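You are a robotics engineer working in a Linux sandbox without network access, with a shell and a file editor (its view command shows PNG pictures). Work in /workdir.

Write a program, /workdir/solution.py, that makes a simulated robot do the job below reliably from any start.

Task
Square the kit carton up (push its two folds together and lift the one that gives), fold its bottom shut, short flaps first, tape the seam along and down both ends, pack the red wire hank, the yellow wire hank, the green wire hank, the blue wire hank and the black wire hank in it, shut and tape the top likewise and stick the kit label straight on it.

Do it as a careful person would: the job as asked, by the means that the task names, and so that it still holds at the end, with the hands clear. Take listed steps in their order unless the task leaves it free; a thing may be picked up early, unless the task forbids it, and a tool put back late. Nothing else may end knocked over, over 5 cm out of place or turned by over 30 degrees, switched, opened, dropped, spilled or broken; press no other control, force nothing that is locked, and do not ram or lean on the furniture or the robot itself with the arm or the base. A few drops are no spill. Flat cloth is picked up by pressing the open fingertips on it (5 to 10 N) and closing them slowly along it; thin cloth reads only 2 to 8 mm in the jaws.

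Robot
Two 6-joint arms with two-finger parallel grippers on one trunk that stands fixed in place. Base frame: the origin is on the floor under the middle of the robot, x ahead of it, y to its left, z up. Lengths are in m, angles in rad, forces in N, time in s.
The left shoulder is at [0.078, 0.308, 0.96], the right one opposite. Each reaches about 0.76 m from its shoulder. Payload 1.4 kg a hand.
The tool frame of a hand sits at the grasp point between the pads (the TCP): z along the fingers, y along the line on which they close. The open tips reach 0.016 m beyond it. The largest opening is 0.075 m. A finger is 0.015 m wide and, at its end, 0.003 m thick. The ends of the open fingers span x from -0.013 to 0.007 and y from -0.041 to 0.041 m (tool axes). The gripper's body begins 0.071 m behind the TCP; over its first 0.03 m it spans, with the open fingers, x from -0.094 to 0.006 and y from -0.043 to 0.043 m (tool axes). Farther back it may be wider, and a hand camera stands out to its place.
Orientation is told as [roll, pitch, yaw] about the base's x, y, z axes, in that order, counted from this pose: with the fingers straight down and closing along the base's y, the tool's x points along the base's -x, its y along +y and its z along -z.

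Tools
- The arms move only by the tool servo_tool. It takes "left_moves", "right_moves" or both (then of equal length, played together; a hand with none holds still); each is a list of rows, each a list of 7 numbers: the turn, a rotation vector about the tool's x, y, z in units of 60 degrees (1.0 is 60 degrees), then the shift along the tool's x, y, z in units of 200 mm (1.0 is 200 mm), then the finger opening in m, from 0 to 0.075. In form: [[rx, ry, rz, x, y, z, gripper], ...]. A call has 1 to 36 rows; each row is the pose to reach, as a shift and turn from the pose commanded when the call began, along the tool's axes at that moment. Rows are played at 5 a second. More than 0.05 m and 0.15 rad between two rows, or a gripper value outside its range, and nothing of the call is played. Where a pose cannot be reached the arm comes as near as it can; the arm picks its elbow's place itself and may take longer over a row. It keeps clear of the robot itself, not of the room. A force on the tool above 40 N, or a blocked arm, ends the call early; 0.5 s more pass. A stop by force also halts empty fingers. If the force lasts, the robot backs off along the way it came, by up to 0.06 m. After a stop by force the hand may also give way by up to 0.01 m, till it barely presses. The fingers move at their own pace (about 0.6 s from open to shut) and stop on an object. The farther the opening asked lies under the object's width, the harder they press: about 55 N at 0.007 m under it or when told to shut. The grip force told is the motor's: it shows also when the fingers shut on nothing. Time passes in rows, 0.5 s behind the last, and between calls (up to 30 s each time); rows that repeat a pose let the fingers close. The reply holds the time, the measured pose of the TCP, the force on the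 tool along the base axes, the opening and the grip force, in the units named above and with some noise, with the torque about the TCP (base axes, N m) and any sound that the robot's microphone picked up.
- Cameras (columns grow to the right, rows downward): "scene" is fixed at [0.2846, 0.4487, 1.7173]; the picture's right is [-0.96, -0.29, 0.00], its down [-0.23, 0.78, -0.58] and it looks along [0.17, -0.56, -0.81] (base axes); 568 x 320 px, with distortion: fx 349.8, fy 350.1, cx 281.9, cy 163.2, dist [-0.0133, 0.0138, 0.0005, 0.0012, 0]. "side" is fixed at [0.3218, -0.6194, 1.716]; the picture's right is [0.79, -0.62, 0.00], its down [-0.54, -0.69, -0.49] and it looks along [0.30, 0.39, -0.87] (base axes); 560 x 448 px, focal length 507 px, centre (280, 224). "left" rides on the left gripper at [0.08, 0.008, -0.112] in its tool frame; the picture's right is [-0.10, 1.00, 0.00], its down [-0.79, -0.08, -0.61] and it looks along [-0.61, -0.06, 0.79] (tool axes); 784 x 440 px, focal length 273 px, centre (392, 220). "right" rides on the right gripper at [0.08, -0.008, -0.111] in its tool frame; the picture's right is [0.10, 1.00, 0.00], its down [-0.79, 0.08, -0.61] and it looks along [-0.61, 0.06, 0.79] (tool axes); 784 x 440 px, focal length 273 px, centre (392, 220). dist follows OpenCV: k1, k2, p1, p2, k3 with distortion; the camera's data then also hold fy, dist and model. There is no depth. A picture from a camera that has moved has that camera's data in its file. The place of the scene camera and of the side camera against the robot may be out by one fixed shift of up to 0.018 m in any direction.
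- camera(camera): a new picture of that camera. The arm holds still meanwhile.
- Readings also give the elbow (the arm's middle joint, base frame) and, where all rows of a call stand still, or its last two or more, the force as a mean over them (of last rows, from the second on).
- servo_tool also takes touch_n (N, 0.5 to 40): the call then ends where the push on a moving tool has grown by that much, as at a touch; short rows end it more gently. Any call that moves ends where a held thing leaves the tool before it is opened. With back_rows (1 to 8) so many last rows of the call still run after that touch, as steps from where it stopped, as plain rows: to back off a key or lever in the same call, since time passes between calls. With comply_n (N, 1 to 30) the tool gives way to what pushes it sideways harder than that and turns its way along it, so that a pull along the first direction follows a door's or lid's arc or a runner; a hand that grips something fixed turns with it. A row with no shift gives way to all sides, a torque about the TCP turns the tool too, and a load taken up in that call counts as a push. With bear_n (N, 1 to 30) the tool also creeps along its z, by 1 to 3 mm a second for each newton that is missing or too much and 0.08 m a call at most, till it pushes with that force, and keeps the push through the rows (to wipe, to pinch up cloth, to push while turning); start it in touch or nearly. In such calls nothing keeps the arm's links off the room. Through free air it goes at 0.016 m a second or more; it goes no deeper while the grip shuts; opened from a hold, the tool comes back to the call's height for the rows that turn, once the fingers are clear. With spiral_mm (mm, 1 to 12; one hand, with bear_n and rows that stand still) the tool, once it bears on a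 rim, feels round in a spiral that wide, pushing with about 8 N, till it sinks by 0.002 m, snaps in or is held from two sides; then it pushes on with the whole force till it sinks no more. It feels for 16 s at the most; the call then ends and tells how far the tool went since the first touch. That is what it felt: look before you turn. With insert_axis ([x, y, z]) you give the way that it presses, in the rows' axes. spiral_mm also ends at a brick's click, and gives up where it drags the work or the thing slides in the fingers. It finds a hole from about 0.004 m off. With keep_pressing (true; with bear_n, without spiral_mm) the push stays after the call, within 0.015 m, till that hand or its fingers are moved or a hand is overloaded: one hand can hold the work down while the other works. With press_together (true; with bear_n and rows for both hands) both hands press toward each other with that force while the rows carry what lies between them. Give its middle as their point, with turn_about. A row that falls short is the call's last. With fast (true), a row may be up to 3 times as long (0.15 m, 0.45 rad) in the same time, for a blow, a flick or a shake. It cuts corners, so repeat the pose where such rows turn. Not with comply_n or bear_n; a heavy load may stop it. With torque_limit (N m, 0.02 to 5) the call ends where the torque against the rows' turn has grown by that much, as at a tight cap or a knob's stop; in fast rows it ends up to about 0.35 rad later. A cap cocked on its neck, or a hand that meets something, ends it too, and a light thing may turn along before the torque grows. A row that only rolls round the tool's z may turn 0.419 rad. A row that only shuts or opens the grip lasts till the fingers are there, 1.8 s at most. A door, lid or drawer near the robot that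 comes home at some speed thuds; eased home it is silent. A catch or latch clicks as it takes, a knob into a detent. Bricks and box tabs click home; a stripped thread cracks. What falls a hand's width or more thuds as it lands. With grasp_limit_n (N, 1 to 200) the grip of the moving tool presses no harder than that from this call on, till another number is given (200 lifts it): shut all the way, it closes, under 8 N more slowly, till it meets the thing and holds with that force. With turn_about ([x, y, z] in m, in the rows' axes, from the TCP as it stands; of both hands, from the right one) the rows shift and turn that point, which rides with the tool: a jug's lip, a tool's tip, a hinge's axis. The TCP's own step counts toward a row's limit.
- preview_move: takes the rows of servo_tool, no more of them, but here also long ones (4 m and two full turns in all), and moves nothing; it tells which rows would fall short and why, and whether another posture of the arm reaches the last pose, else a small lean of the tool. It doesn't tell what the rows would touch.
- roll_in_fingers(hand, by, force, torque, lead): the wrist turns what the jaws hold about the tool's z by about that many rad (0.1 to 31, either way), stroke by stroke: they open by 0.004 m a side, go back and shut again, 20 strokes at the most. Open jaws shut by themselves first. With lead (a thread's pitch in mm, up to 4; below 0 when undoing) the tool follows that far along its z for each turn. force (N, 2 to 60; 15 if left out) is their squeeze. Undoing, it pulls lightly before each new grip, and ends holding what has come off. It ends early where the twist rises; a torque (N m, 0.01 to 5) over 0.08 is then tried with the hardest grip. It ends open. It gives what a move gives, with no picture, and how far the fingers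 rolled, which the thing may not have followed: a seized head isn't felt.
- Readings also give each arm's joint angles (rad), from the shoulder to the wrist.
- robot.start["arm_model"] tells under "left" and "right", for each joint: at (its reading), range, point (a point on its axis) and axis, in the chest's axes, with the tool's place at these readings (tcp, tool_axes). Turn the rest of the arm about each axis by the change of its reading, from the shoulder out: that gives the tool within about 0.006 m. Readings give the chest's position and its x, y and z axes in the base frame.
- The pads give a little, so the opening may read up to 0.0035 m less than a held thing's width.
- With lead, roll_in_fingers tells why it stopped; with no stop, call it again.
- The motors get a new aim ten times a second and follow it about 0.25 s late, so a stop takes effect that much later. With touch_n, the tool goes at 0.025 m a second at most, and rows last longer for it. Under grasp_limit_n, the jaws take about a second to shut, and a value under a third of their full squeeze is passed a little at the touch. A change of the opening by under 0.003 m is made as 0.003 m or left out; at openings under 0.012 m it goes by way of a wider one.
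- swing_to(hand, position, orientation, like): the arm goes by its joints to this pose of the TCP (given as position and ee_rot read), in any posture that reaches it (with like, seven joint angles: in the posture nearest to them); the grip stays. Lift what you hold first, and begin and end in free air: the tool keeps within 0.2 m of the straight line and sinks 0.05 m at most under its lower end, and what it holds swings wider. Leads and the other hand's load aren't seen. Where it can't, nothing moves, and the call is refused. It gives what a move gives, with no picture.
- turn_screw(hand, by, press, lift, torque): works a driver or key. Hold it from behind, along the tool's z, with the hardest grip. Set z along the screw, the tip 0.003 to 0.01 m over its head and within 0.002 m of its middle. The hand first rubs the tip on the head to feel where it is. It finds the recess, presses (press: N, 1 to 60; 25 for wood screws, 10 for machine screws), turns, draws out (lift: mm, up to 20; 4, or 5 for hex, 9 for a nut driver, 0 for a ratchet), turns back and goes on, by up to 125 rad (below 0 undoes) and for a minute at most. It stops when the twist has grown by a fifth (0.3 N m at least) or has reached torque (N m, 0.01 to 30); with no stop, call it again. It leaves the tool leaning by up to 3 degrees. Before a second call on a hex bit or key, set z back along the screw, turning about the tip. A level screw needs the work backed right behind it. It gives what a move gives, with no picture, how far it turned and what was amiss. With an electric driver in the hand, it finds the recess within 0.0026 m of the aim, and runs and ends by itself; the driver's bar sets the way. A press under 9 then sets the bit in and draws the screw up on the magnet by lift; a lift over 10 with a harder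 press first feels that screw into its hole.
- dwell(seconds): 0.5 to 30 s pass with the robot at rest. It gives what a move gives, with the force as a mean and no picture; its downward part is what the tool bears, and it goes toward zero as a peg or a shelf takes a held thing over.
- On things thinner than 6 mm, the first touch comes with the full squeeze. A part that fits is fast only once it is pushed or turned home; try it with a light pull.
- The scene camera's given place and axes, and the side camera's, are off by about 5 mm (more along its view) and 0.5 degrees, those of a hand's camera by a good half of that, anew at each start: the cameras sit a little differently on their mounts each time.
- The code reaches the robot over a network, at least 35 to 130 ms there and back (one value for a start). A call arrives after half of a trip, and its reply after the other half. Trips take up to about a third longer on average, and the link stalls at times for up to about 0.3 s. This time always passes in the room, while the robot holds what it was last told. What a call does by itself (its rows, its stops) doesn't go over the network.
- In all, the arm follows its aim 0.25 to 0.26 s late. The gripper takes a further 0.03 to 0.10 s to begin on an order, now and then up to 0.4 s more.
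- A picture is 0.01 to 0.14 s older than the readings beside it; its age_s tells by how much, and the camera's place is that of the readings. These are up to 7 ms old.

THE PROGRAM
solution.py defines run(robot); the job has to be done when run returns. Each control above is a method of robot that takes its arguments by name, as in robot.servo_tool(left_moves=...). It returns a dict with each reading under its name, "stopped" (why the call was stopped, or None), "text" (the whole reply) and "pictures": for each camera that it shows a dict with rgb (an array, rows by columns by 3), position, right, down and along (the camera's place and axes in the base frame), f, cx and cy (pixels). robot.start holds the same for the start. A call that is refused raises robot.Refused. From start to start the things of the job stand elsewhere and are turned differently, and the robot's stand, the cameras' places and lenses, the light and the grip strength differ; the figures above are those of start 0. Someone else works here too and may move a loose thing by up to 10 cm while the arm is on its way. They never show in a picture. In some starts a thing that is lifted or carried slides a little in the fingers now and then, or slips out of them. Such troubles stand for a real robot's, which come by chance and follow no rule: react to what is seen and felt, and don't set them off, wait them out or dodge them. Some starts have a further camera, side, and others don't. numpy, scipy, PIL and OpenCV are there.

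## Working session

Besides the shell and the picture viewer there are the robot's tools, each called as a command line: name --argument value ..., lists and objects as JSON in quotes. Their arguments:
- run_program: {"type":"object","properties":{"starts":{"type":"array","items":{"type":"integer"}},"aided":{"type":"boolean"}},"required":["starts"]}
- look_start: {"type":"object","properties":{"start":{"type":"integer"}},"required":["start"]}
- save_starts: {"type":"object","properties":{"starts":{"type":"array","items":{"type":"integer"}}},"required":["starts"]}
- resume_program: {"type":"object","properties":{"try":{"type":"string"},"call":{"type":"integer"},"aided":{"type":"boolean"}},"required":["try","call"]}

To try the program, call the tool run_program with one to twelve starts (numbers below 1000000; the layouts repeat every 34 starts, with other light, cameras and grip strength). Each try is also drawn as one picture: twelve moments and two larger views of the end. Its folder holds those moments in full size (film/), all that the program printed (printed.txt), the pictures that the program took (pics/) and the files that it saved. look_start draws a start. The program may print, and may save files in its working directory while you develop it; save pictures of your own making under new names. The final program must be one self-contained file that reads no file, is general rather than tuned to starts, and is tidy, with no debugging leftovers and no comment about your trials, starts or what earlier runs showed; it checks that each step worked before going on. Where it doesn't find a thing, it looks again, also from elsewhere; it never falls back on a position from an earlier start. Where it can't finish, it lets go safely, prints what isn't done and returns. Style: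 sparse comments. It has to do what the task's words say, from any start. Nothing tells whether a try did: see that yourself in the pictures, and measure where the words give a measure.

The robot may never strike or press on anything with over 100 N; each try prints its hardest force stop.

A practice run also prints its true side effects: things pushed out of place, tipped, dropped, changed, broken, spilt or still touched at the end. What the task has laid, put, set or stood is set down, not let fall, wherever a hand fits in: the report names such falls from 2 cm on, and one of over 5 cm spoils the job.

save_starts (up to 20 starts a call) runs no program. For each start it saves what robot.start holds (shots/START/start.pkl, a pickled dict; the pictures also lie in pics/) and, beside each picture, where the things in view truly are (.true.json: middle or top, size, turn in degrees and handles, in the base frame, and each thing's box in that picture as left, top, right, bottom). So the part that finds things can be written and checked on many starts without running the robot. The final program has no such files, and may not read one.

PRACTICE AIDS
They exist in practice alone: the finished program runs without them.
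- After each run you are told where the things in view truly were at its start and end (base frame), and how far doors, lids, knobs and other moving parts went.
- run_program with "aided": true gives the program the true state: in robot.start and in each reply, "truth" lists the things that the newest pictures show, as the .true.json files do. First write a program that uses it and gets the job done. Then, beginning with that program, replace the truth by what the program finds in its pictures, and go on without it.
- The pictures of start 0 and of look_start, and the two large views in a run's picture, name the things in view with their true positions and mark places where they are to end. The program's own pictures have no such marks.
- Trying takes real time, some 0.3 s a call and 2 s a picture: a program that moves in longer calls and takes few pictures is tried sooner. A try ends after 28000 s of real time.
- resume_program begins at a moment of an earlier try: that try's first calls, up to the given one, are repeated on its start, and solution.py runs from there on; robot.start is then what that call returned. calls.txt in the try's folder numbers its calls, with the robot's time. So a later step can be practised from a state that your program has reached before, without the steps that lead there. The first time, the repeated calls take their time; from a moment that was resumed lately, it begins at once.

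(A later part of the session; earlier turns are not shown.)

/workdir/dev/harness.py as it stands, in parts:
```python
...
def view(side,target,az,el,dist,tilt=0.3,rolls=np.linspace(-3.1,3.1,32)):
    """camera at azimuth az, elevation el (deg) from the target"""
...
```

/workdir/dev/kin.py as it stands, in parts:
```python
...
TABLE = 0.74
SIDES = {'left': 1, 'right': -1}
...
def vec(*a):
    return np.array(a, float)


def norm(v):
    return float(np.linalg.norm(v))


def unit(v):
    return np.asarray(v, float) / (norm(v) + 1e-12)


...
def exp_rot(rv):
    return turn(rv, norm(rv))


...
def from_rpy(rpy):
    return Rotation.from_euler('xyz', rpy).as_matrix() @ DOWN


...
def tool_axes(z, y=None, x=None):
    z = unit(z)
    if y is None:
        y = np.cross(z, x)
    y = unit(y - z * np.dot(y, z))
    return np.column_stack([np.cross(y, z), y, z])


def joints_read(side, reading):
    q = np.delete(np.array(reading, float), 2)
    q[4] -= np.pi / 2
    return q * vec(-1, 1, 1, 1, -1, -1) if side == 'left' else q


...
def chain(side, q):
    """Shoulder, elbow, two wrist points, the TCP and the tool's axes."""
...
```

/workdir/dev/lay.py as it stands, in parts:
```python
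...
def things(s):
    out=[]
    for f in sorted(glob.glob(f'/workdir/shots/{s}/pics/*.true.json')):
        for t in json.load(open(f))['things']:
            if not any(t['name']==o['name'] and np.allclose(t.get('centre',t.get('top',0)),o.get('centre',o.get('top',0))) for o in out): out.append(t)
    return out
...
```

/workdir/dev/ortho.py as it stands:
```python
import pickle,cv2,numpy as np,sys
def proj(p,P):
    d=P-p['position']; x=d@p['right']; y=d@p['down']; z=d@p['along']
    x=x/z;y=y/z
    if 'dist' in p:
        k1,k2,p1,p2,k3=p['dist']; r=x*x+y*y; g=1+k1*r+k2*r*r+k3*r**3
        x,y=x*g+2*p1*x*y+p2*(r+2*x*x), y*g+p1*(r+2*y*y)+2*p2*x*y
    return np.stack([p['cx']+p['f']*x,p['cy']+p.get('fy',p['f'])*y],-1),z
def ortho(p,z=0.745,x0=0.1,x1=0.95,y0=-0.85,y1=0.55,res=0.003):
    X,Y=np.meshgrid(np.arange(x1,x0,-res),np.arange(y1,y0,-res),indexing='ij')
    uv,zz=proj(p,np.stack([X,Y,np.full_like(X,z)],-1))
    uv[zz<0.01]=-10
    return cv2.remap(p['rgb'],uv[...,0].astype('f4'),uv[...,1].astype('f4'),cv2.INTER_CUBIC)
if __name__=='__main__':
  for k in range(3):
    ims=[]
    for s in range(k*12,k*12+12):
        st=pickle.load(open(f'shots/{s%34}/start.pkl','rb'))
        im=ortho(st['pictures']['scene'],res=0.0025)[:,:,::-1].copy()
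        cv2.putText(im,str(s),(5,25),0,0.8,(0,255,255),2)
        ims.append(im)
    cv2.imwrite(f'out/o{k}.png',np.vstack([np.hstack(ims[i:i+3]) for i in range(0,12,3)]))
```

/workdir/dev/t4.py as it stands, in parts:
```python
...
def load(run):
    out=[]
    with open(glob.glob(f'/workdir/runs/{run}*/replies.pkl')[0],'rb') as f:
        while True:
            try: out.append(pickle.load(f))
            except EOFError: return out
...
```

View /workdir/out/a.png

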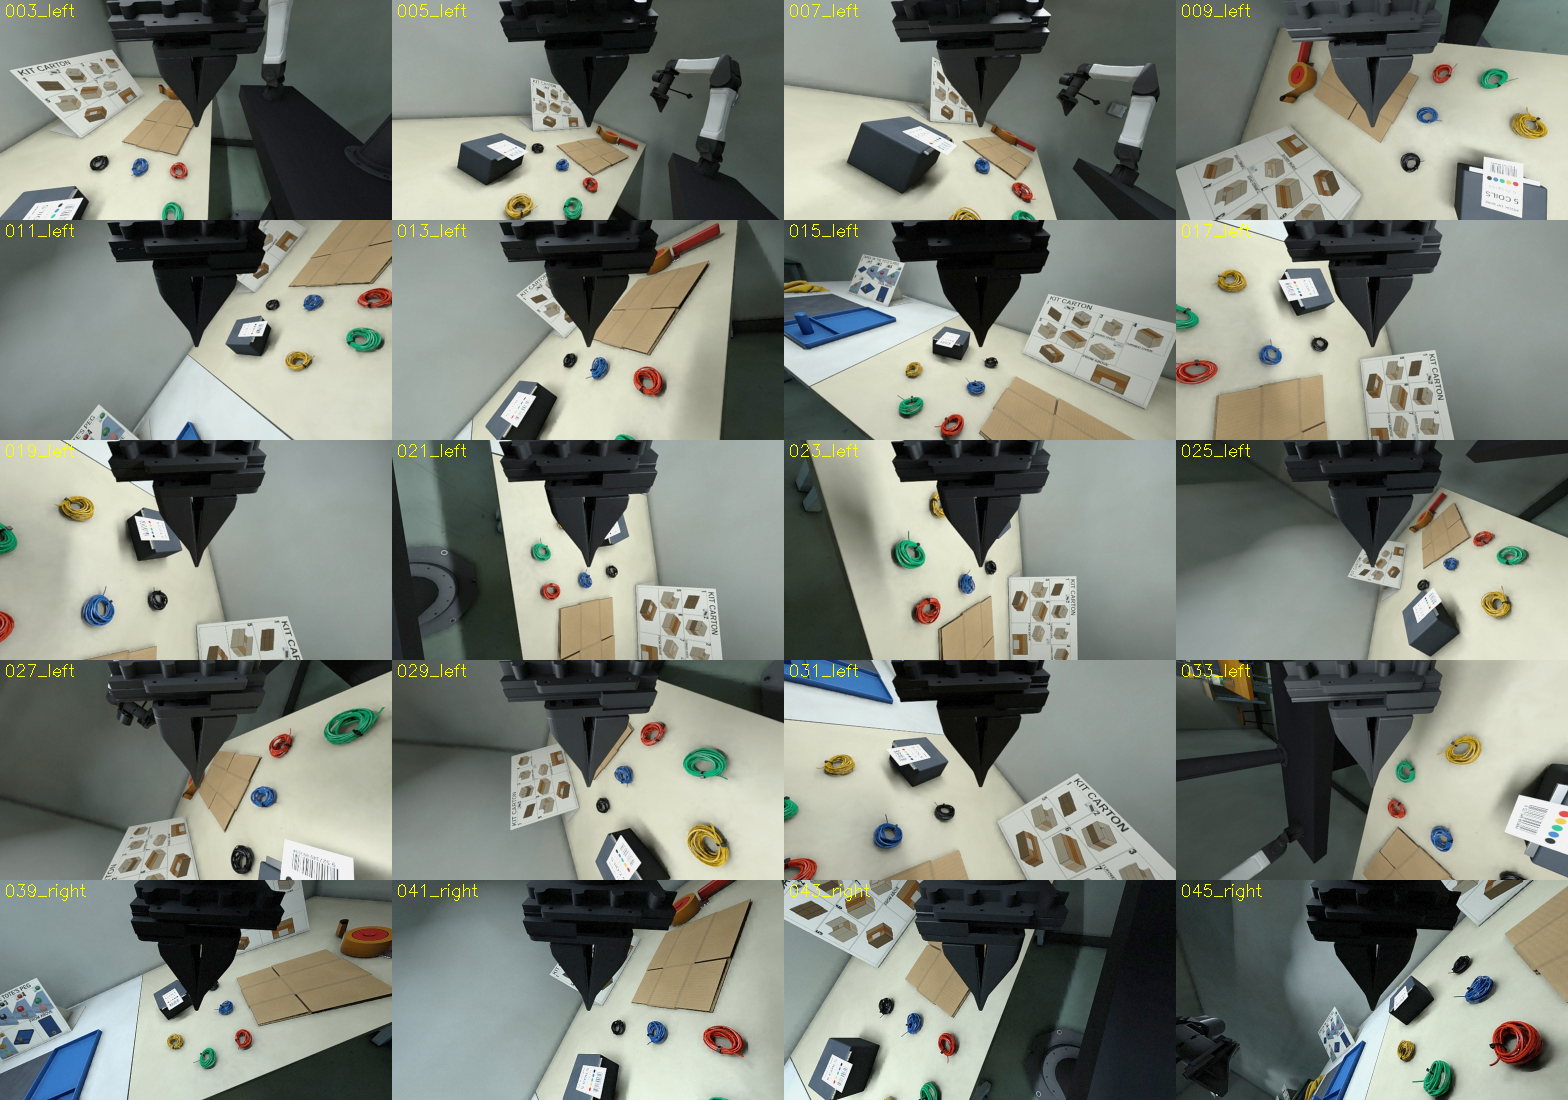

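```bash
cd /workdir; cat > dev/t10.py <<'E'
import sys; sys.path.insert(0,'/workdir/dev')
from kin import *
from ortho import proj
from lay import things
import json,pickle,cv2
np.set_printoptions(precision=2,suppress=True,linewidth=200)
im=np.full((900,900,3),255,'u1'); rows=[]
for s in range(34):
    st=pickle.load(open(f'shots/{s}/start.pkl','rb')); o=f'{s:2d}'
    for cam in('left','right','scene','side'):
        p={k:np.array(v) if isinstance(v,list) else v for k,v in st['pictures'][cam].items()}
        rgb=cv2.GaussianBlur(p['rgb'].astype('f4'),(0,0),1.0); H,W=rgb.shape[:2]; L=np.log(rgb+4); C=np.dstack([L[...,0]-L[...,1],L[...,2]-L[...,1]])
        g=np.stack(np.meshgrid(np.arange(.34,.66,.004),np.arange(-.5,.36,.004),[.74]),-1).reshape(-1,3); uv,z=proj(p,g); uv=uv[(z>0)&(uv>=0).all(1)&(uv<(W-1,H-1)).all(1)].astype(int)
        c=C[uv[:,1],uv[:,0]]; v=rgb[uv[:,1],uv[:,0],1]; k=(v>0.7*np.percentile(v,90))
        m=np.median(c[k],0)
        for _ in range(3): kk=k&(np.abs(c-m).max(1)<.06); m=np.median(c[kk],0)
        tv=np.median(v[kk]); rows.append([*m,tv,kk.mean(),*c[kk].std(0)])
        for t in json.load(open(f'shots/{s}/pics/000_{cam}.true.json'))['things']:
            if 'box' not in t or not('hank' in t['name'] or 'back wall' in t['name']): continue
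            b=t['box']; cc=C[b[1]:b[3],b[0]:b[2]].reshape(-1,2)-m; col=rgb[b[1]:b[3],b[0]:b[2]].reshape(-1,3)/tv*200
            if len(cc)<60: continue
            for i in np.random.choice(len(cc),60): cv2.circle(im,(int(350+cc[i,0]*250),int(300-cc[i,1]*250)),1,tuple(float(a) for a in col[i][::-1]),-1)
for a in np.arange(-1,2.1,.5): cv2.line(im,(int(350+a*250),0),(int(350+a*250),900),(200,200,200)); cv2.line(im,(0,int(300+a*250)),(900,int(300+a*250)),(200,200,200))
cv2.imwrite('out/a.png',im); rows=np.array(rows).reshape(34,4,-1)
for k in range(4): print(np.percentile(rows[:,k],[0,50,100],axis=0).T.ravel())
E
python dev/t10.py; python - <<'E'
import cv2,glob,numpy as np
for c in('left','right'): print([int(np.percentile(cv2.imread(f)[...,1],97)) for f in sorted(glob.glob(f'/workdir/runs/066_start29/c*{c}.jpg'))])
E
```

```text
[ -0.18  -0.01   0.06  -0.21  -0.14  -0.04 113.49 142.83 186.34   0.31   0.46   0.69   0.     0.01   0.01   0.01   0.01   0.02]
[ -0.07  -0.     0.05  -0.23  -0.13  -0.08 101.59 151.26 185.09   0.32   0.42   0.55   0.01   0.01   0.01   0.01   0.01   0.02]
[ -0.06  -0.     0.08  -0.2   -0.15  -0.04 113.58 139.33 189.13   0.26   0.43   0.59   0.01   0.01   0.01   0.01   0.01   0.02]
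[ -0.07  -0.01   0.11  -0.27  -0.14  -0.04 106.   141.48 174.98   0.19   0.48   0.65   0.01   0.01   0.01   0.01   0.01   0.02]
[178, 163, 177, 176, 174, 176, 179, 167, 178, 167, 172, 183, 177, 183, 179, 189]
[169, 161, 158, 148, 155, 154, 151, 156, 154, 147, 152, 147, 142, 145, 153, 157]
```

View /workdir/out/a.png

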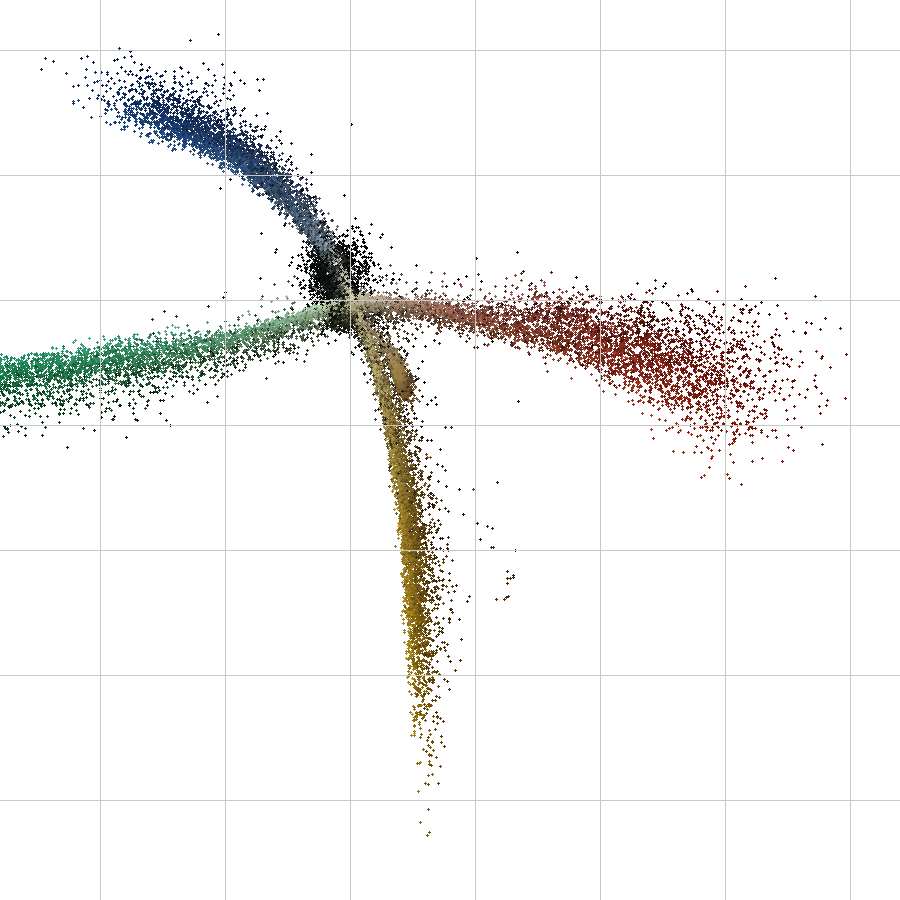

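```bash
cd /workdir; python - <<'E'
import pickle,numpy as np
from dev.kin import *
np.set_printoptions(precision=4,suppress=True,linewidth=200)
for s in (0,1,6,12,20,29,33):
    st=pickle.load(open(f'shots/{s}/start.pkl','rb')); o=[]
    for h in SIDES:
        p=st['pictures'][h]; R=from_rpy(st[h+'_ee_rot']); q=joints_read(h,st[h+'_joint angles']); pts,R2=chain(h,q)
        o+=[R.T@(np.array(p['position'])-st[h+'_position']),R.T@np.array(p['along']),p['f'],(pts[4]-st[h+'_position'])]
    print(s,st['chest position'],*o)
    print('   ',[(c,p['rgb'].shape[:2],np.array(p['position']).round(2),p['f'],'dist' in p) for c,p in st['pictures'].items() if c in('scene','side')], ['dist' in st['pictures'][h] for h in SIDES])
print(st['pictures']['left'].keys(), st.keys())
E
```

```text
0 [0.0, 0.0, 0.96] [ 0.0807  0.0078 -0.1112] [-0.6085 -0.061   0.7912] 273.4 [ 0.0001  0.0002 -0.    ] [ 0.0793 -0.0084 -0.1115] [-0.6092  0.0597  0.7908] 273.4 [ 0.0001  0.0001 -0.0001]
    [('scene', (320, 568), array([0.28, 0.45, 1.72]), 349.8, True), ('side', (448, 560), array([ 0.32, -0.62,  1.72]), 506.7, False)] [False, False]
1 [-0.0002, -0.0, 0.9599] [ 0.0802  0.0077 -0.1111] [-0.61   -0.0604  0.7901] 273.4 [ 0.0002 -0.     -0.0002] [ 0.0791 -0.0081 -0.1116] [-0.6091  0.0607  0.7908] 273.4 [0.0002 0.0001 0.0001]
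    [('scene', (320, 568), array([ 0.61, -0.55,  1.55]), 319.2, True), ('side', (448, 560), array([ 0.28, -0.05,  1.77]), 544.5, False)] [False, False]
6 [0.0001, 0.0002, 0.9599] [ 0.0807  0.0078 -0.1113] [-0.6093 -0.0587  0.7907] 273.4 [-0.0002 -0.0003  0.0001] [ 0.0797 -0.0084 -0.1116] [-0.6102  0.0598  0.79  ] 273.4 [-0.0003 -0.0003 -0.0001]
    [('scene', (320, 568), array([ 0.24, -0.62,  1.56]), 406.8, True), ('side', (448, 560), array([0.68, 0.64, 1.56]), 591.1, False)] [False, False]
12 [-0.0001, -0.0, 0.96] [ 0.0807  0.0073 -0.1112] [-0.6098 -0.0574  0.7905] 273.4 [-0.0003  0.0004 -0.0003] [ 0.0788 -0.0076 -0.1116] [-0.6095  0.0614  0.7903] 273.4 [0.0003 0.0002 0.0002]
    [('scene', (320, 568), array([-0.07, -0.6 ,  1.5 ]), 426.7, True), ('side', (448, 560), array([0.6 , 0.87, 1.73]), 615.4, False)] [False, False]
20 [0.0, -0.0002, 0.96] [ 0.0806  0.007  -0.1112] [-0.6093 -0.0584  0.7908] 273.4 [ 0.      0.     -0.0003] [ 0.0791 -0.0076 -0.1113] [-0.6094  0.0583  0.7907] 273.4 [0.0001 0.0004 0.0003]
    [('scene', (320, 568), array([0.84, 0.34, 1.64]), 426.7, True), ('side', (448, 560), array([ 0.25, -0.58,  1.55]), 586.9, False)] [False, False]
29 [0.0001, -0.0, 0.96] [ 0.0807  0.0085 -0.111 ] [-0.6099 -0.0587  0.7904] 273.4 [ 0.0002 -0.0002 -0.0003] [ 0.0801 -0.0089 -0.1115] [-0.6095  0.0606  0.7905] 273.4 [-0.0001 -0.0004  0.0001]
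    [('scene', (320, 568), array([0.36, 0.54, 1.68]), 390.3, True), ('side', (448, 560), array([ 0.9 , -0.54,  1.6 ]), 497.5, False)] [False, False]
33 [-0.0002, 0.0002, 0.9601] [ 0.0798  0.0069 -0.1111] [-0.6086 -0.0604  0.7912] 273.4 [ 0.      0.0001 -0.0002] [ 0.08   -0.007  -0.1116] [-0.6095  0.0594  0.7905] 273.4 [-0.0004  0.0001  0.0003]
    [('scene', (320, 568), array([ 0.27, -0.65,  1.47]), 394.8, True), ('side', (448, 560), array([0.73, 0.56, 1.5 ]), 516.0, False)] [False, False]
dict_keys(['position', 'right', 'down', 'along', 'f', 'cx', 'cy', 'age_s', 'rgb']) dict_keys(['stopped', 'text', 'time_s', 'left_position', 'left_ee_rot', 'left_wrist_force', 'left_torque', 'left_opening', 'left_grip_force', 'left_joint angles', 'left_elbow', 'right_position', 'right_ee_rot', 'right_wrist_force', 'right_torque', 'right_opening', 'right_grip_force', 'right_joint angles', 'right_elbow', 'chest position', 'chest axes', 'pictures', 'arm_model'])
```

```bash
cd /workdir; cat > dev/see0.py <<'E'
import cv2
from kin import *
from scipy.optimize import least_squares
from scipy.ndimage import map_coordinates
rad=np.radians
LONG, WIDE, HIGH, FLAP, BOARD = 0.2, 0.14, 0.091, 0.07, 0.0036
HANK_Z=TABLE+0.012
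def mount(side):
    s=SIDES[side]; along=unit(vec(-.6093,-.0597*s,.7906)); R=tool_axes(along,x=vec(-.0995*s,.995,0))
    return vec(.0803,.0078*s,-.1113),R
class View:
    def __init__(s,name,pic,tint=None):
        s.name=name; s.at=np.array(pic['position'],float); s.axes=np.array([pic[k] for k in('right','down','along')],float).T
        s.f=vec(pic['f'],pic.get('fy',pic['f'])); s.c=vec(pic['cx'],pic['cy']); s.dist=np.array(pic.get('dist',np.zeros(5)),float)
        s.raw=pic['rgb']; s.size=vec(*s.raw.shape[1::-1])
        rgb=cv2.GaussianBlur(s.raw.astype('f4'),(0,0),0.8); L=np.log(rgb+4)
        ch=np.dstack([L[...,0]-L[...,1],L[...,2]-L[...,1],rgb[...,1]])
        if tint is None:
            g=np.stack(np.meshgrid(np.arange(.34,.66,.004),np.arange(-.5,.36,.004),[TABLE]),-1).reshape(-1,3); uv=s.project(g); c=s.sample(ch,uv[s.inside(uv)])
            c=c[c[:,2]>0.7*np.percentile(c[:,2],90)]; tint=np.median(c,0)
            for _ in range(3): tint=np.median(c[np.abs(c-tint)[:,:2].max(1)<.06],0)
        s.tint=tint; r,b,v=s.r,s.b,s.v=ch[...,0]-tint[0],ch[...,1]-tint[1],ch[...,2]/tint[2]
        s.colours={'red':(r>.45)&(b>-.75*r),'yellow':(b<-.55)&(r<-.36*b),'green':(r<-.35)&(b<.1),'blue':(b>.35)&(r<-.15),'black':(v<.36)&(np.hypot(r,b-.1)<.3)}
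        s.card=(r>.1)&(r<.4)&(b<-.1)&(b>-.6)&(v>.12)
        s.bare=(np.hypot(r,b)<.1)&(v>.4)
    def project(s,P):
        d=(P-s.at)@s.axes; z=np.maximum(d[...,2],1e-3); x,y=d[...,0]/z,d[...,1]/z
        if s.dist.any():
            k1,k2,p1,p2,k3=s.dist; r=np.minimum(x*x+y*y,2); g=1+k1*r+k2*r*r+k3*r**3
            x,y=x*g+2*p1*x*y+p2*(r+2*x*x),y*g+p1*(r+2*y*y)+2*p2*x*y
        return np.stack([x,y],-1)*s.f+s.c-0.5
    def rays(s,uv):
        xy=(np.asarray(uv,float)+0.5-s.c)/s.f
        if s.dist.any(): xy=cv2.undistortPoints(xy.reshape(-1,1,2),np.eye(3),s.dist).reshape(xy.shape)
        return np.concatenate([xy,np.ones_like(xy[...,:1])],-1)@s.axes.T
    def on_level(s,uv,z):
        d=s.rays(uv); return s.at+d*((z-s.at[2])/np.minimum(d[...,2:],-1e-3))
    def inside(s,uv,m=1): return ((uv>=m)&(uv<=s.size-1-m)).all(-1)
    def sample(s,im,uv):
        i=np.clip(np.round(uv),0,s.size-1).astype(int); return im[i[...,1],i[...,0]]
    def hanks(s):
        out={}
        for name,m in s.colours.items():
            m=cv2.morphologyEx(m.astype('u1'),cv2.MORPH_CLOSE,np.ones((3,3)))
            n,lab,st,cen=cv2.connectedComponentsWithStats(m)
            for i in np.where(st[1:,4]>30)[0]+1:
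                P=s.on_level(cen[i],HANK_Z); px=norm(P-s.at)/s.f[0]
                if not(.15<P[0]<.85 and -.6<P[1]<.45 and .025<st[i,2:4].max()*px<.2): continue
                g=np.arange(-.05,.0501,.001); G=P+np.stack(np.meshgrid(g,g,[0]),-1)[:,:,0]; uv=s.project(G)
                own=s.sample(lab,uv)==i; body=cv2.morphologyEx(cv2.morphologyEx(own.astype('u1'),cv2.MORPH_OPEN,np.ones((3,3))),cv2.MORPH_CLOSE,disc(4))
                body=cv2.morphologyEx(body,cv2.MORPH_OPEN,disc(3))
                if body.sum()<400: continue
                hull=cv2.convexHull(cv2.findNonZero(body)); M=cv2.moments(hull); full=cv2.fillConvexPoly(np.zeros_like(body),hull,1)
                ring=(cv2.dilate(full,disc(9))>0)&~(cv2.dilate(full,disc(4))>0)
                free=((s.sample(s.v,uv)>.3)&s.inside(uv))[ring].mean() if ring.any() else 0
                d=2*np.sqrt(M['m00']/np.pi)*.001; c=P+vec(M['m10']/M['m00']-50,M['m01']/M['m00']-50,0)*.001
                if .038<d<.09 and free>.93 and s.sample(s.bare,uv)[ring].mean()>.5: out.setdefault(name,[]).append((s.project(c),c,d,free))
        return out
def disc(r): return cv2.getStructuringElement(cv2.MORPH_ELLIPSE,(2*r+1,2*r+1))
def panels(origin,axes,wall,flaps=np.zeros((2,4))):
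    """Middles, axes and half sizes of the carton's twelve panels; axes = (along the front wall, up the tube, into it)."""
    u,v,n=axes.T; w=u*np.cos(wall)+n*np.sin(wall); out=[]
    o=origin+0*n
    sides=[(o,u,n,LONG),(o+LONG/2*u+WIDE/2*w,w,np.cross(w,v),WIDE),(o+WIDE*w+BOARD*n*np.cos(wall)**2,u,-n,LONG),(o-LONG/2*u+WIDE/2*w+BOARD*n*np.cos(wall)**2,w,-np.cross(w,v),WIDE)]
    for k,(m,a,inn,size) in enumerate(sides):
        h=HIGH/2-(k%2)*BOARD
        out.append((m,np.array([a,v,inn]),(size/2,h,BOARD/2)))
        for e,t in zip((-1,1),flaps[:,k]):
            d=e*v*np.cos(t)+inn*np.sin(t)
            out.append((m+e*h*v+FLAP/2*d,np.array([a,d,np.cross(a,d)]),(size/2-0.002,FLAP/2,BOARD/2)))
    return [np.array(a) for a in zip(*out)]
E1=np.linspace(-.9,.9,10)
RIM=np.array([(t,e,f) for t in E1 for e in(-1,1) for f in(-1,1)]+[(e,t,f) for t in E1[1::2]-.1 for e in(-1,1) for f in(-1,1)])
RIM_AXIS=np.array([0]*40+[1]*20)
def rim(shape):
    m,A,h=shape; return (m[:,None]+(RIM*h[:,None])@A).reshape(-1,3)
def hits(shape,at,rays):
    m,A,h=shape; o=np.einsum('kij,kj->ki',A,at-m)[:,None]; d=np.einsum('kij,nj->kni',A,rays)+1e-12
    a,b=(-h[:,None]-o)/d,(h[:,None]-o)/d
    return (np.minimum(a,b).max(2)<np.maximum(a,b).min(2)).any(0)
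def outline(view,shape,reach):
    """Rim points on the shape's outline, their normals, and where the picture has that edge."""
    P=rim(shape); uv=view.project(P); t=view.project(P+1e-4*shape[1][:,RIM_AXIS].reshape(-1,3))-uv
    n=t[:,::-1]*(1,-1)/(np.hypot(*t.T)[:,None]+1e-12); k=np.where(view.inside(uv,3))[0]
    if not len(k): return k,n[k],uv[k]
    a,b=(hits(shape,view.at,view.rays(uv[k]+e*.1*n[k])) for e in(-1,1))
    n=n[k]*np.where(a,1,-1)[:,None]; k,n=k[a!=b],n[a!=b]
    steps=np.arange(-reach-3,reach+3.1,.5); line=uv[k,None]+steps[:,None]*n[:,None]
    card=view.sample(view.card,line); bare=view.sample(view.bare,line)
    I=np.arange(6,len(steps)-6)
    ok=card[:,I]&~card[:,I+1]&card[:,I-3]&card[:,I-6]&bare[:,np.minimum(I+7,len(steps)-1)]&view.inside(line[:,I],3)
    best=np.argmin(np.where(ok,np.abs(steps[I]),1e3),1); good=ok.any(1)
    k,n,e=k[good],n[good],line[good,I[best[good]]]+.25*n[good]
    return k,n,e
E
cat > dev/t11.py <<'E'
import sys; sys.path.insert(0,'/workdir/dev')
from see0 import *
import pickle,glob,os
from lay import things
np.set_printoptions(precision=1,suppress=True,linewidth=200)
def load(f): return dict(pickle.load(open(f[:-3]+'pkl','rb')),rgb=cv2.imread(f)[:,:,::-1])
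def az(a): return vec(np.cos(rad(a)),np.sin(rad(a)),0)
def show(V,shape):
    im=V.raw[:,:,::-1].copy(); k,n,e=outline(V,shape,5)
    for p in V.project(rim(shape))[k]: cv2.circle(im,tuple(np.round(p*16).astype(int)),16,(255,0,0),-1,16,4)
    for nm,L in V.hanks().items():
        for h in L: cv2.drawMarker(im,tuple(np.round(h[0]).astype(int)),(255,0,255),0,12)
    return im
if __name__=='__main__':
  out={}
  for s in(0,6,29,31,33):
    st=pickle.load(open(f'shots/{s}/start.pkl','rb')); tint={c:View(c,p).tint for c,p in st['pictures'].items()}
    th=things(s); t=[t for t in th if t['name']=='kit carton'][0]; u=az(t['yaw']); HK=np.array([t['centre'] for t in th if 'hank' in t['name']]); HK[:,2]=HANK_Z
    shape=panels(vec(*t['centre'][:2],TABLE+BOARD/2),np.column_stack([u,np.cross(Z,u),Z]),rad(2)); P=rim(shape); data=[]; ims=[]
    for f in sorted(glob.glob(f'runs/066_start{s}/c*t.jpg')):
        side=f.split('_')[-1][:-4]; V=View(side,load(f),tint[side]); at,axes=V.at,V.axes
        obs=[(int(np.argmin(np.linalg.norm(HK-h[1],axis=1))),h[0],nm) for nm,L in V.hanks().items() for h in L if np.linalg.norm(HK-h[1],axis=1).min()<.06]
        x=np.zeros(6); k=[]
        for reach in(0,12,6,3):
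            if reach: k,n,e=outline(V,shape,reach)
            def res(x):
                V.at,V.axes=at+x[3:],exp_rot(x[:3])@axes
                return np.concatenate([V.project(HK[i])-uv for i,uv,nm in obs]+[x[:3]/.06,x[3:]/.02]+([((V.project(P[k])-e)*n).sum(1)*.5] if reach else []))
            r=least_squares(res,x,loss='cauchy',f_scale=max(reach/3,1) if reach else 5); x=r.x; res(x)
        data.append(dict(side=side,at=at,axes=axes,x=x,obs=obs,k=k,n=n,e=e,name=os.path.basename(f))); ims.append(show(V,shape))
    out[s]=dict(data=data,HK=HK,c=t['centre'],yaw=t['yaw']); print(s,[(len(d['obs']),len(d['k'])) for d in data])
    if s==6: cv2.imwrite('out/a.png',np.vstack([np.hstack(ims[i:i+2]) for i in(0,8,18)]))
  pickle.dump(out,open('/tmp/cal.pkl','wb'))
E
time python dev/t11.py
```

```text
0 [(3, 45), (3, 59), (4, 60), (4, 62), (4, 55), (5, 69), (3, 80), (3, 24), (3, 24), (4, 0), (2, 27), (5, 39), (4, 49), (4, 59), (5, 31), (2, 26), (1, 3), (4, 57), (1, 41), (2, 1), (0, 7), (0, 5), (1, 32), (3, 24), (2, 4), (2, 46), (2, 28), (4, 58), (3, 27), (2, 18), (3, 25), (2, 1)]
6 [(5, 66), (2, 64), (3, 55), (4, 43), (3, 38), (2, 32), (3, 47), (3, 66), (4, 59), (3, 15), (4, 32), (4, 29), (2, 3), (2, 6), (2, 50), (2, 33), (3, 58), (3, 43), (1, 15), (0, 0), (2, 1), (2, 5), (2, 12), (3, 80), (2, 36), (3, 19), (2, 48), (2, 47), (2, 33), (5, 106), (1, 48), (2, 7)]
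29 [(1, 46), (3, 63), (2, 57), (5, 44), (2, 37), (3, 41), (4, 34), (3, 34), (3, 9), (3, 36), (3, 31), (4, 62), (4, 56), (4, 14), (3, 13), (4, 48), (4, 55), (3, 54), (3, 28), (2, 21), (5, 63), (3, 40), (5, 34), (3, 22), (5, 30), (3, 47), (5, 74), (1, 37), (2, 34), (2, 37), (1, 36), (2, 61)]
31 [(4, 16), (5, 83), (3, 39), (4, 41), (4, 19), (2, 29), (3, 29), (3, 50), (2, 41), (3, 59), (4, 57), (3, 76), (1, 63), (3, 23), (2, 35), (4, 31), (4, 28), (3, 31), (4, 67), (3, 53), (4, 25), (4, 38), (2, 111), (2, 10), (4, 64), (4, 38), (3, 39), (2, 37), (3, 39), (2, 26), (5, 38), (4, 41)]
33 [(3, 30), (3, 30), (1, 57), (4, 53), (5, 26), (4, 42), (5, 23), (3, 21), (2, 23), (3, 46), (4, 45), (3, 44), (4, 42), (4, 59), (3, 58), (4, 30), (4, 35), (1, 41), (5, 21), (5, 33), (4, 41), (2, 40), (2, 56), (4, 30), (2, 19), (1, 16), (2, 29), (2, 34), (2, 37), (3, 25), (4, 27), (2, 0)]
real	0m25.315s
user	0m25.514s
sys	0m0.992s
```

View /workdir/out/a.png

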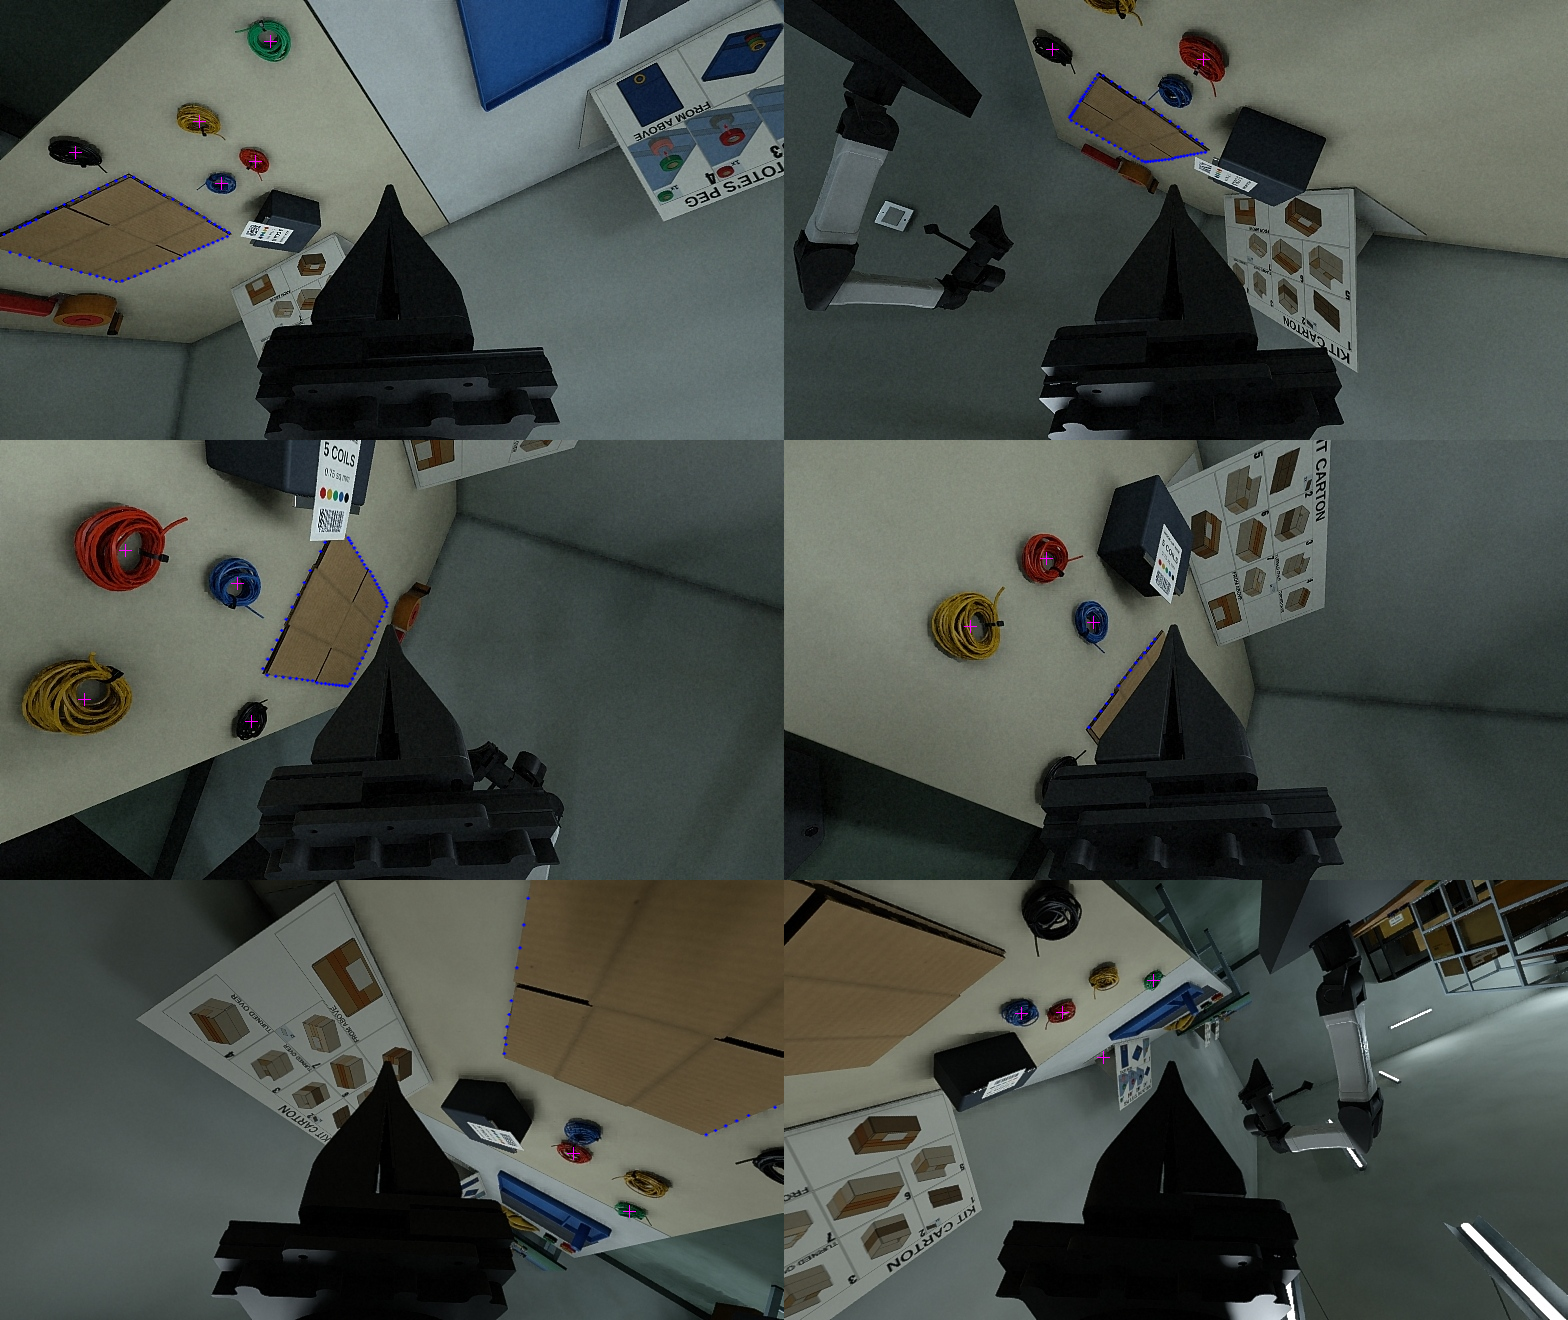

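```bash
cd /workdir; cat > dev/t12.py <<'E'
import sys; sys.path.insert(0,'/workdir/dev')
from see0 import *
import pickle
np.set_printoptions(precision=1,suppress=True,linewidth=200)
D=pickle.load(open('/tmp/cal.pkl','rb'))
for s in map(int,sys.argv[1:]):
  for d in D[s]['data']:
    if len(d['obs'])<3 or len(d['k'])<30: continue
    m,Rm=mount(d['side']); R=d['axes']@Rm.T; p=d['at']-R@m; q=ik(d['side'],p,R)[0]
    R2=exp_rot(d['x'][:3])@R; p2=d['at']+d['x'][3:]-R2@m; q2=ik(d['side'],p2,R2)[0]
    print(s,d['name'][1:6],'q',q,'dq',np.degrees(q2-q),'dp',((p2-p)*1000).round(),'tool',np.degrees(R.T@d['x'][:3]))
E
python dev/t12.py 29 33 | sed 's/  */ /g; s/\[ /[/g; s/\. / /g; s/\.\]/]/g'
```

```text
29 005_l q [0.3 -0 1.8 1.4 0.8 1.1] dq [-0 2.9 -3.5 4.4 -0.8 0 ] dp [-2 2 2] tool [2 2 -2.7]
29 009_l q [-0.8 0.8 0.8 0.9 -0.3 1.9] dq [1 1.9 -1 2.8 -0.7 2 ] dp [5 12 -18] tool [4 0 2.4]
29 013_l q [-1 0.3 1.8 0.5 -0.6 0 ] dq [2.6 2.2 -1.6 2.2 0 3.7] dp [13 17 -7] tool [-0.9 3.7 3.4]
29 015_l q [-1 0.5 1.1 1.3 -0.4 -1.5] dq [3.1 7.7 -13.7 11 0.4 3.7] dp [19 16 1] tool [-5.8 0 2.9]
29 017_l q [-0.5 0.4 1.2 0.6 0.3 -1.8] dq [-0.5 3.7 -3.9 4.8 -2.4 1.3] dp [5 -1 -24] tool [-4.1 -2.8 0.4]
29 021_l q [-0.4 -0.5 2.4 0.4 0.5 -1.8] dq [3 5.5 -4.4 5.5 1.8 3.9] dp [11 9 -11] tool [-4.6 -1.4 -1 ]
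29 023_l q [-0.2 0.1 2.8 -0.8 0.7 -1.6] dq [1.9 2.6 -5.3 9 1.3 2.7] dp [14 6 -11] tool [-4 -0.4 -2.1]
29 025_l q [0.2 -0.4 2.3 0.2 0.6 1.4] dq [-0.4 5.2 -1.6 0.7 -0.7 -0.4] dp [12 1 -23] tool [3.7 1 -2.5]
29 027_l q [-0.2 0.3 2.2 -0.4 0.7 1.7] dq [0.7 3.3 -2.6 3.1 -0.5 0.5] dp [8 5 -21] tool [2.9 0.8 -2.2]
29 033_l q [0.1 0.5 1.8 1.3 1 -1.9] dq [-0.3 4.1 -2 2.2 0.5 1.8] dp [2 -2 -12] tool [-2.3 -0.3 -1.7]
29 039_r q [0.9 0.3 1.2 1.2 0 1.3] dq [0 1.4 -1.7 1.1 -0.5 -1.2] dp [0 2 -2] tool [0.6 0.7 -1.2]
29 041_r q [0.9 0.2 1.8 0.3 0.5 1.8] dq [-0.7 0.1 -0.9 1.4 -1.6 -1.9] dp [1 -2 -1] tool [1 0.9 -1.8]
29 047_r q [-0.2 -0.1 1.2 1.3 -1 1.3] dq [-2.2 2.7 -4.2 3.9 -3.1 -3.7] dp [0 -7 6] tool [-0.4 1.6 -0.8]
29 049_r q [-0.1 1 1 1.3 -0.8 1.4] dq [-0.5 2.9 -4.4 2.7 -1.3 -1.8] dp [5 -4 -1] tool [0.1 1.4 -0.5]
29 051_r q [0.9 0.1 1.9 0.6 1 -0.6] dq [-0.5 -0.7 0.5 -0.5 -1.7 -1.7] dp [1 -1 -1] tool [-1.2 -0.7 -0.9]
29 055_r q [1.1 0.4 0.5 1.4 0.8 -1.2] dq [0.8 0.7 -1.1 1 -0.3 -0.8] dp [-4 6 -1] tool [-0.3 -0.9 -1.7]
29 057_r q [0.3 0.5 0.5 1.3 -0 -1.9] dq [-1.6 -8.2 13.9 -6.8 -2.7 -1.1] dp [-12 -9 0] tool [1.6 -1 -0.1]
29 059_r q [0.5 -0.2 1.6 1.4 0.4 -1.8] dq [-1.4 -1.5 0.9 -0.1 -2.6 -2.3] dp [-4 -2 -2] tool [0.7 -2.1 -0.9]
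33 003_l q [-0.3 0.1 2.1 0.8 0.3 -0.1] dq [-0.9 0.4 -0.6 -0.8 -0.6 -5.4] dp [4 -8 1] tool [-0.4 -0.7 -4.2]
33 005_l q [0.1 0.3 2 0.5 1.1 -1 ] dq [1.1 1.2 0.4 -1.4 1.7 -2.3] dp [3 5 -2] tool [1.4 0.7 -3 ]
33 009_l q [0.1 1 0.9 1.2 1.1 -1.4] dq [1.2 0.3 -0.5 0.9 0.9 -1.5] dp [3 10 2] tool [0.8 0.7 -2.6]
33 013_l q [0.1 -0.4 1.9 1.3 0.8 -1.3] dq [4.3 -2.3 3.5 0.7 3 2.1] dp [-7 9 -4] tool [2.1 1 -2.1]
33 021_l q [-0.5 0.4 1.4 1.1 0.3 1.7] dq [0.7 -1.1 0.5 0.5 1 -2.5] dp [-4 5 5] tool [-0.3 -0.9 -3.1]
33 023_l q [-0 -0.2 1 1.2 -0.1 1.8] dq [-0.1 0.3 -0.3 0.5 1.5 -2.9] dp [1 -5 -4] tool [0.1 -1.7 -2.8]
33 025_l q [0.2 0.8 0.7 1.3 0.4 1.8] dq [-0.9 0.6 2.3 -1.1 0.5 -4.6] dp [-3 -10 -18] tool [1.8 -1.2 -4.5]
33 027_l q [-1 0.8 0.9 1.3 -0.5 1.6] dq [-0.5 -4.1 8.1 -4.3 0.4 -3.9] dp [-11 9 -5] tool [-0.5 -0.5 -3.7]
33 029_l q [-0.8 -0.1 2 1 -0.2 1.8] dq [0.3 -1.7 2.6 -1.1 1.6 -3.5] dp [-9 5 -7] tool [-0.4 -1.4 -3.8]
33 031_l q [0.2 -0.4 2.3 0.7 0.6 1.7] dq [1.8 2.4 -1 0.4 2.8 -1.3] dp [2 2 -5] tool [0.5 -2 -3.6]
33 033_l q [-0.7 -0.3 2.6 -0 -0.6 0.9] dq [0.4 -1.1 1.9 -2.2 1.7 -2 ] dp [-3 -1 -5] tool [0 -1.7 -3 ]
33 039_r q [0.2 0.4 1.8 1.4 -0.5 0.6] dq [0.4 2.9 -3.7 2.9 0.6 -4.8] dp [4 -2 1] tool [1.8 1.3 -4 ]
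33 045_r q [0.9 0.7 0.8 1.2 -0.3 1.3] dq [0.6 5.3 -7.2 5 1.9 -4.6] dp [2 1 -17] tool [3.4 -0.7 -4.1]
33 047_r q [-0.2 0.9 0.9 1.1 -1.2 1.9] dq [0.5 2.8 -3.3 2.1 0.1 -4 ] dp [2 5 -9] tool [1.1 -0.4 -2.7]
33 053_r q [0.3 0.8 0.9 1.4 -0.5 -1.2] dq [0.5 3.4 -4.6 3 0.5 -4.5] dp [5 4 -6] tool [-1.5 1 -4.2]
```

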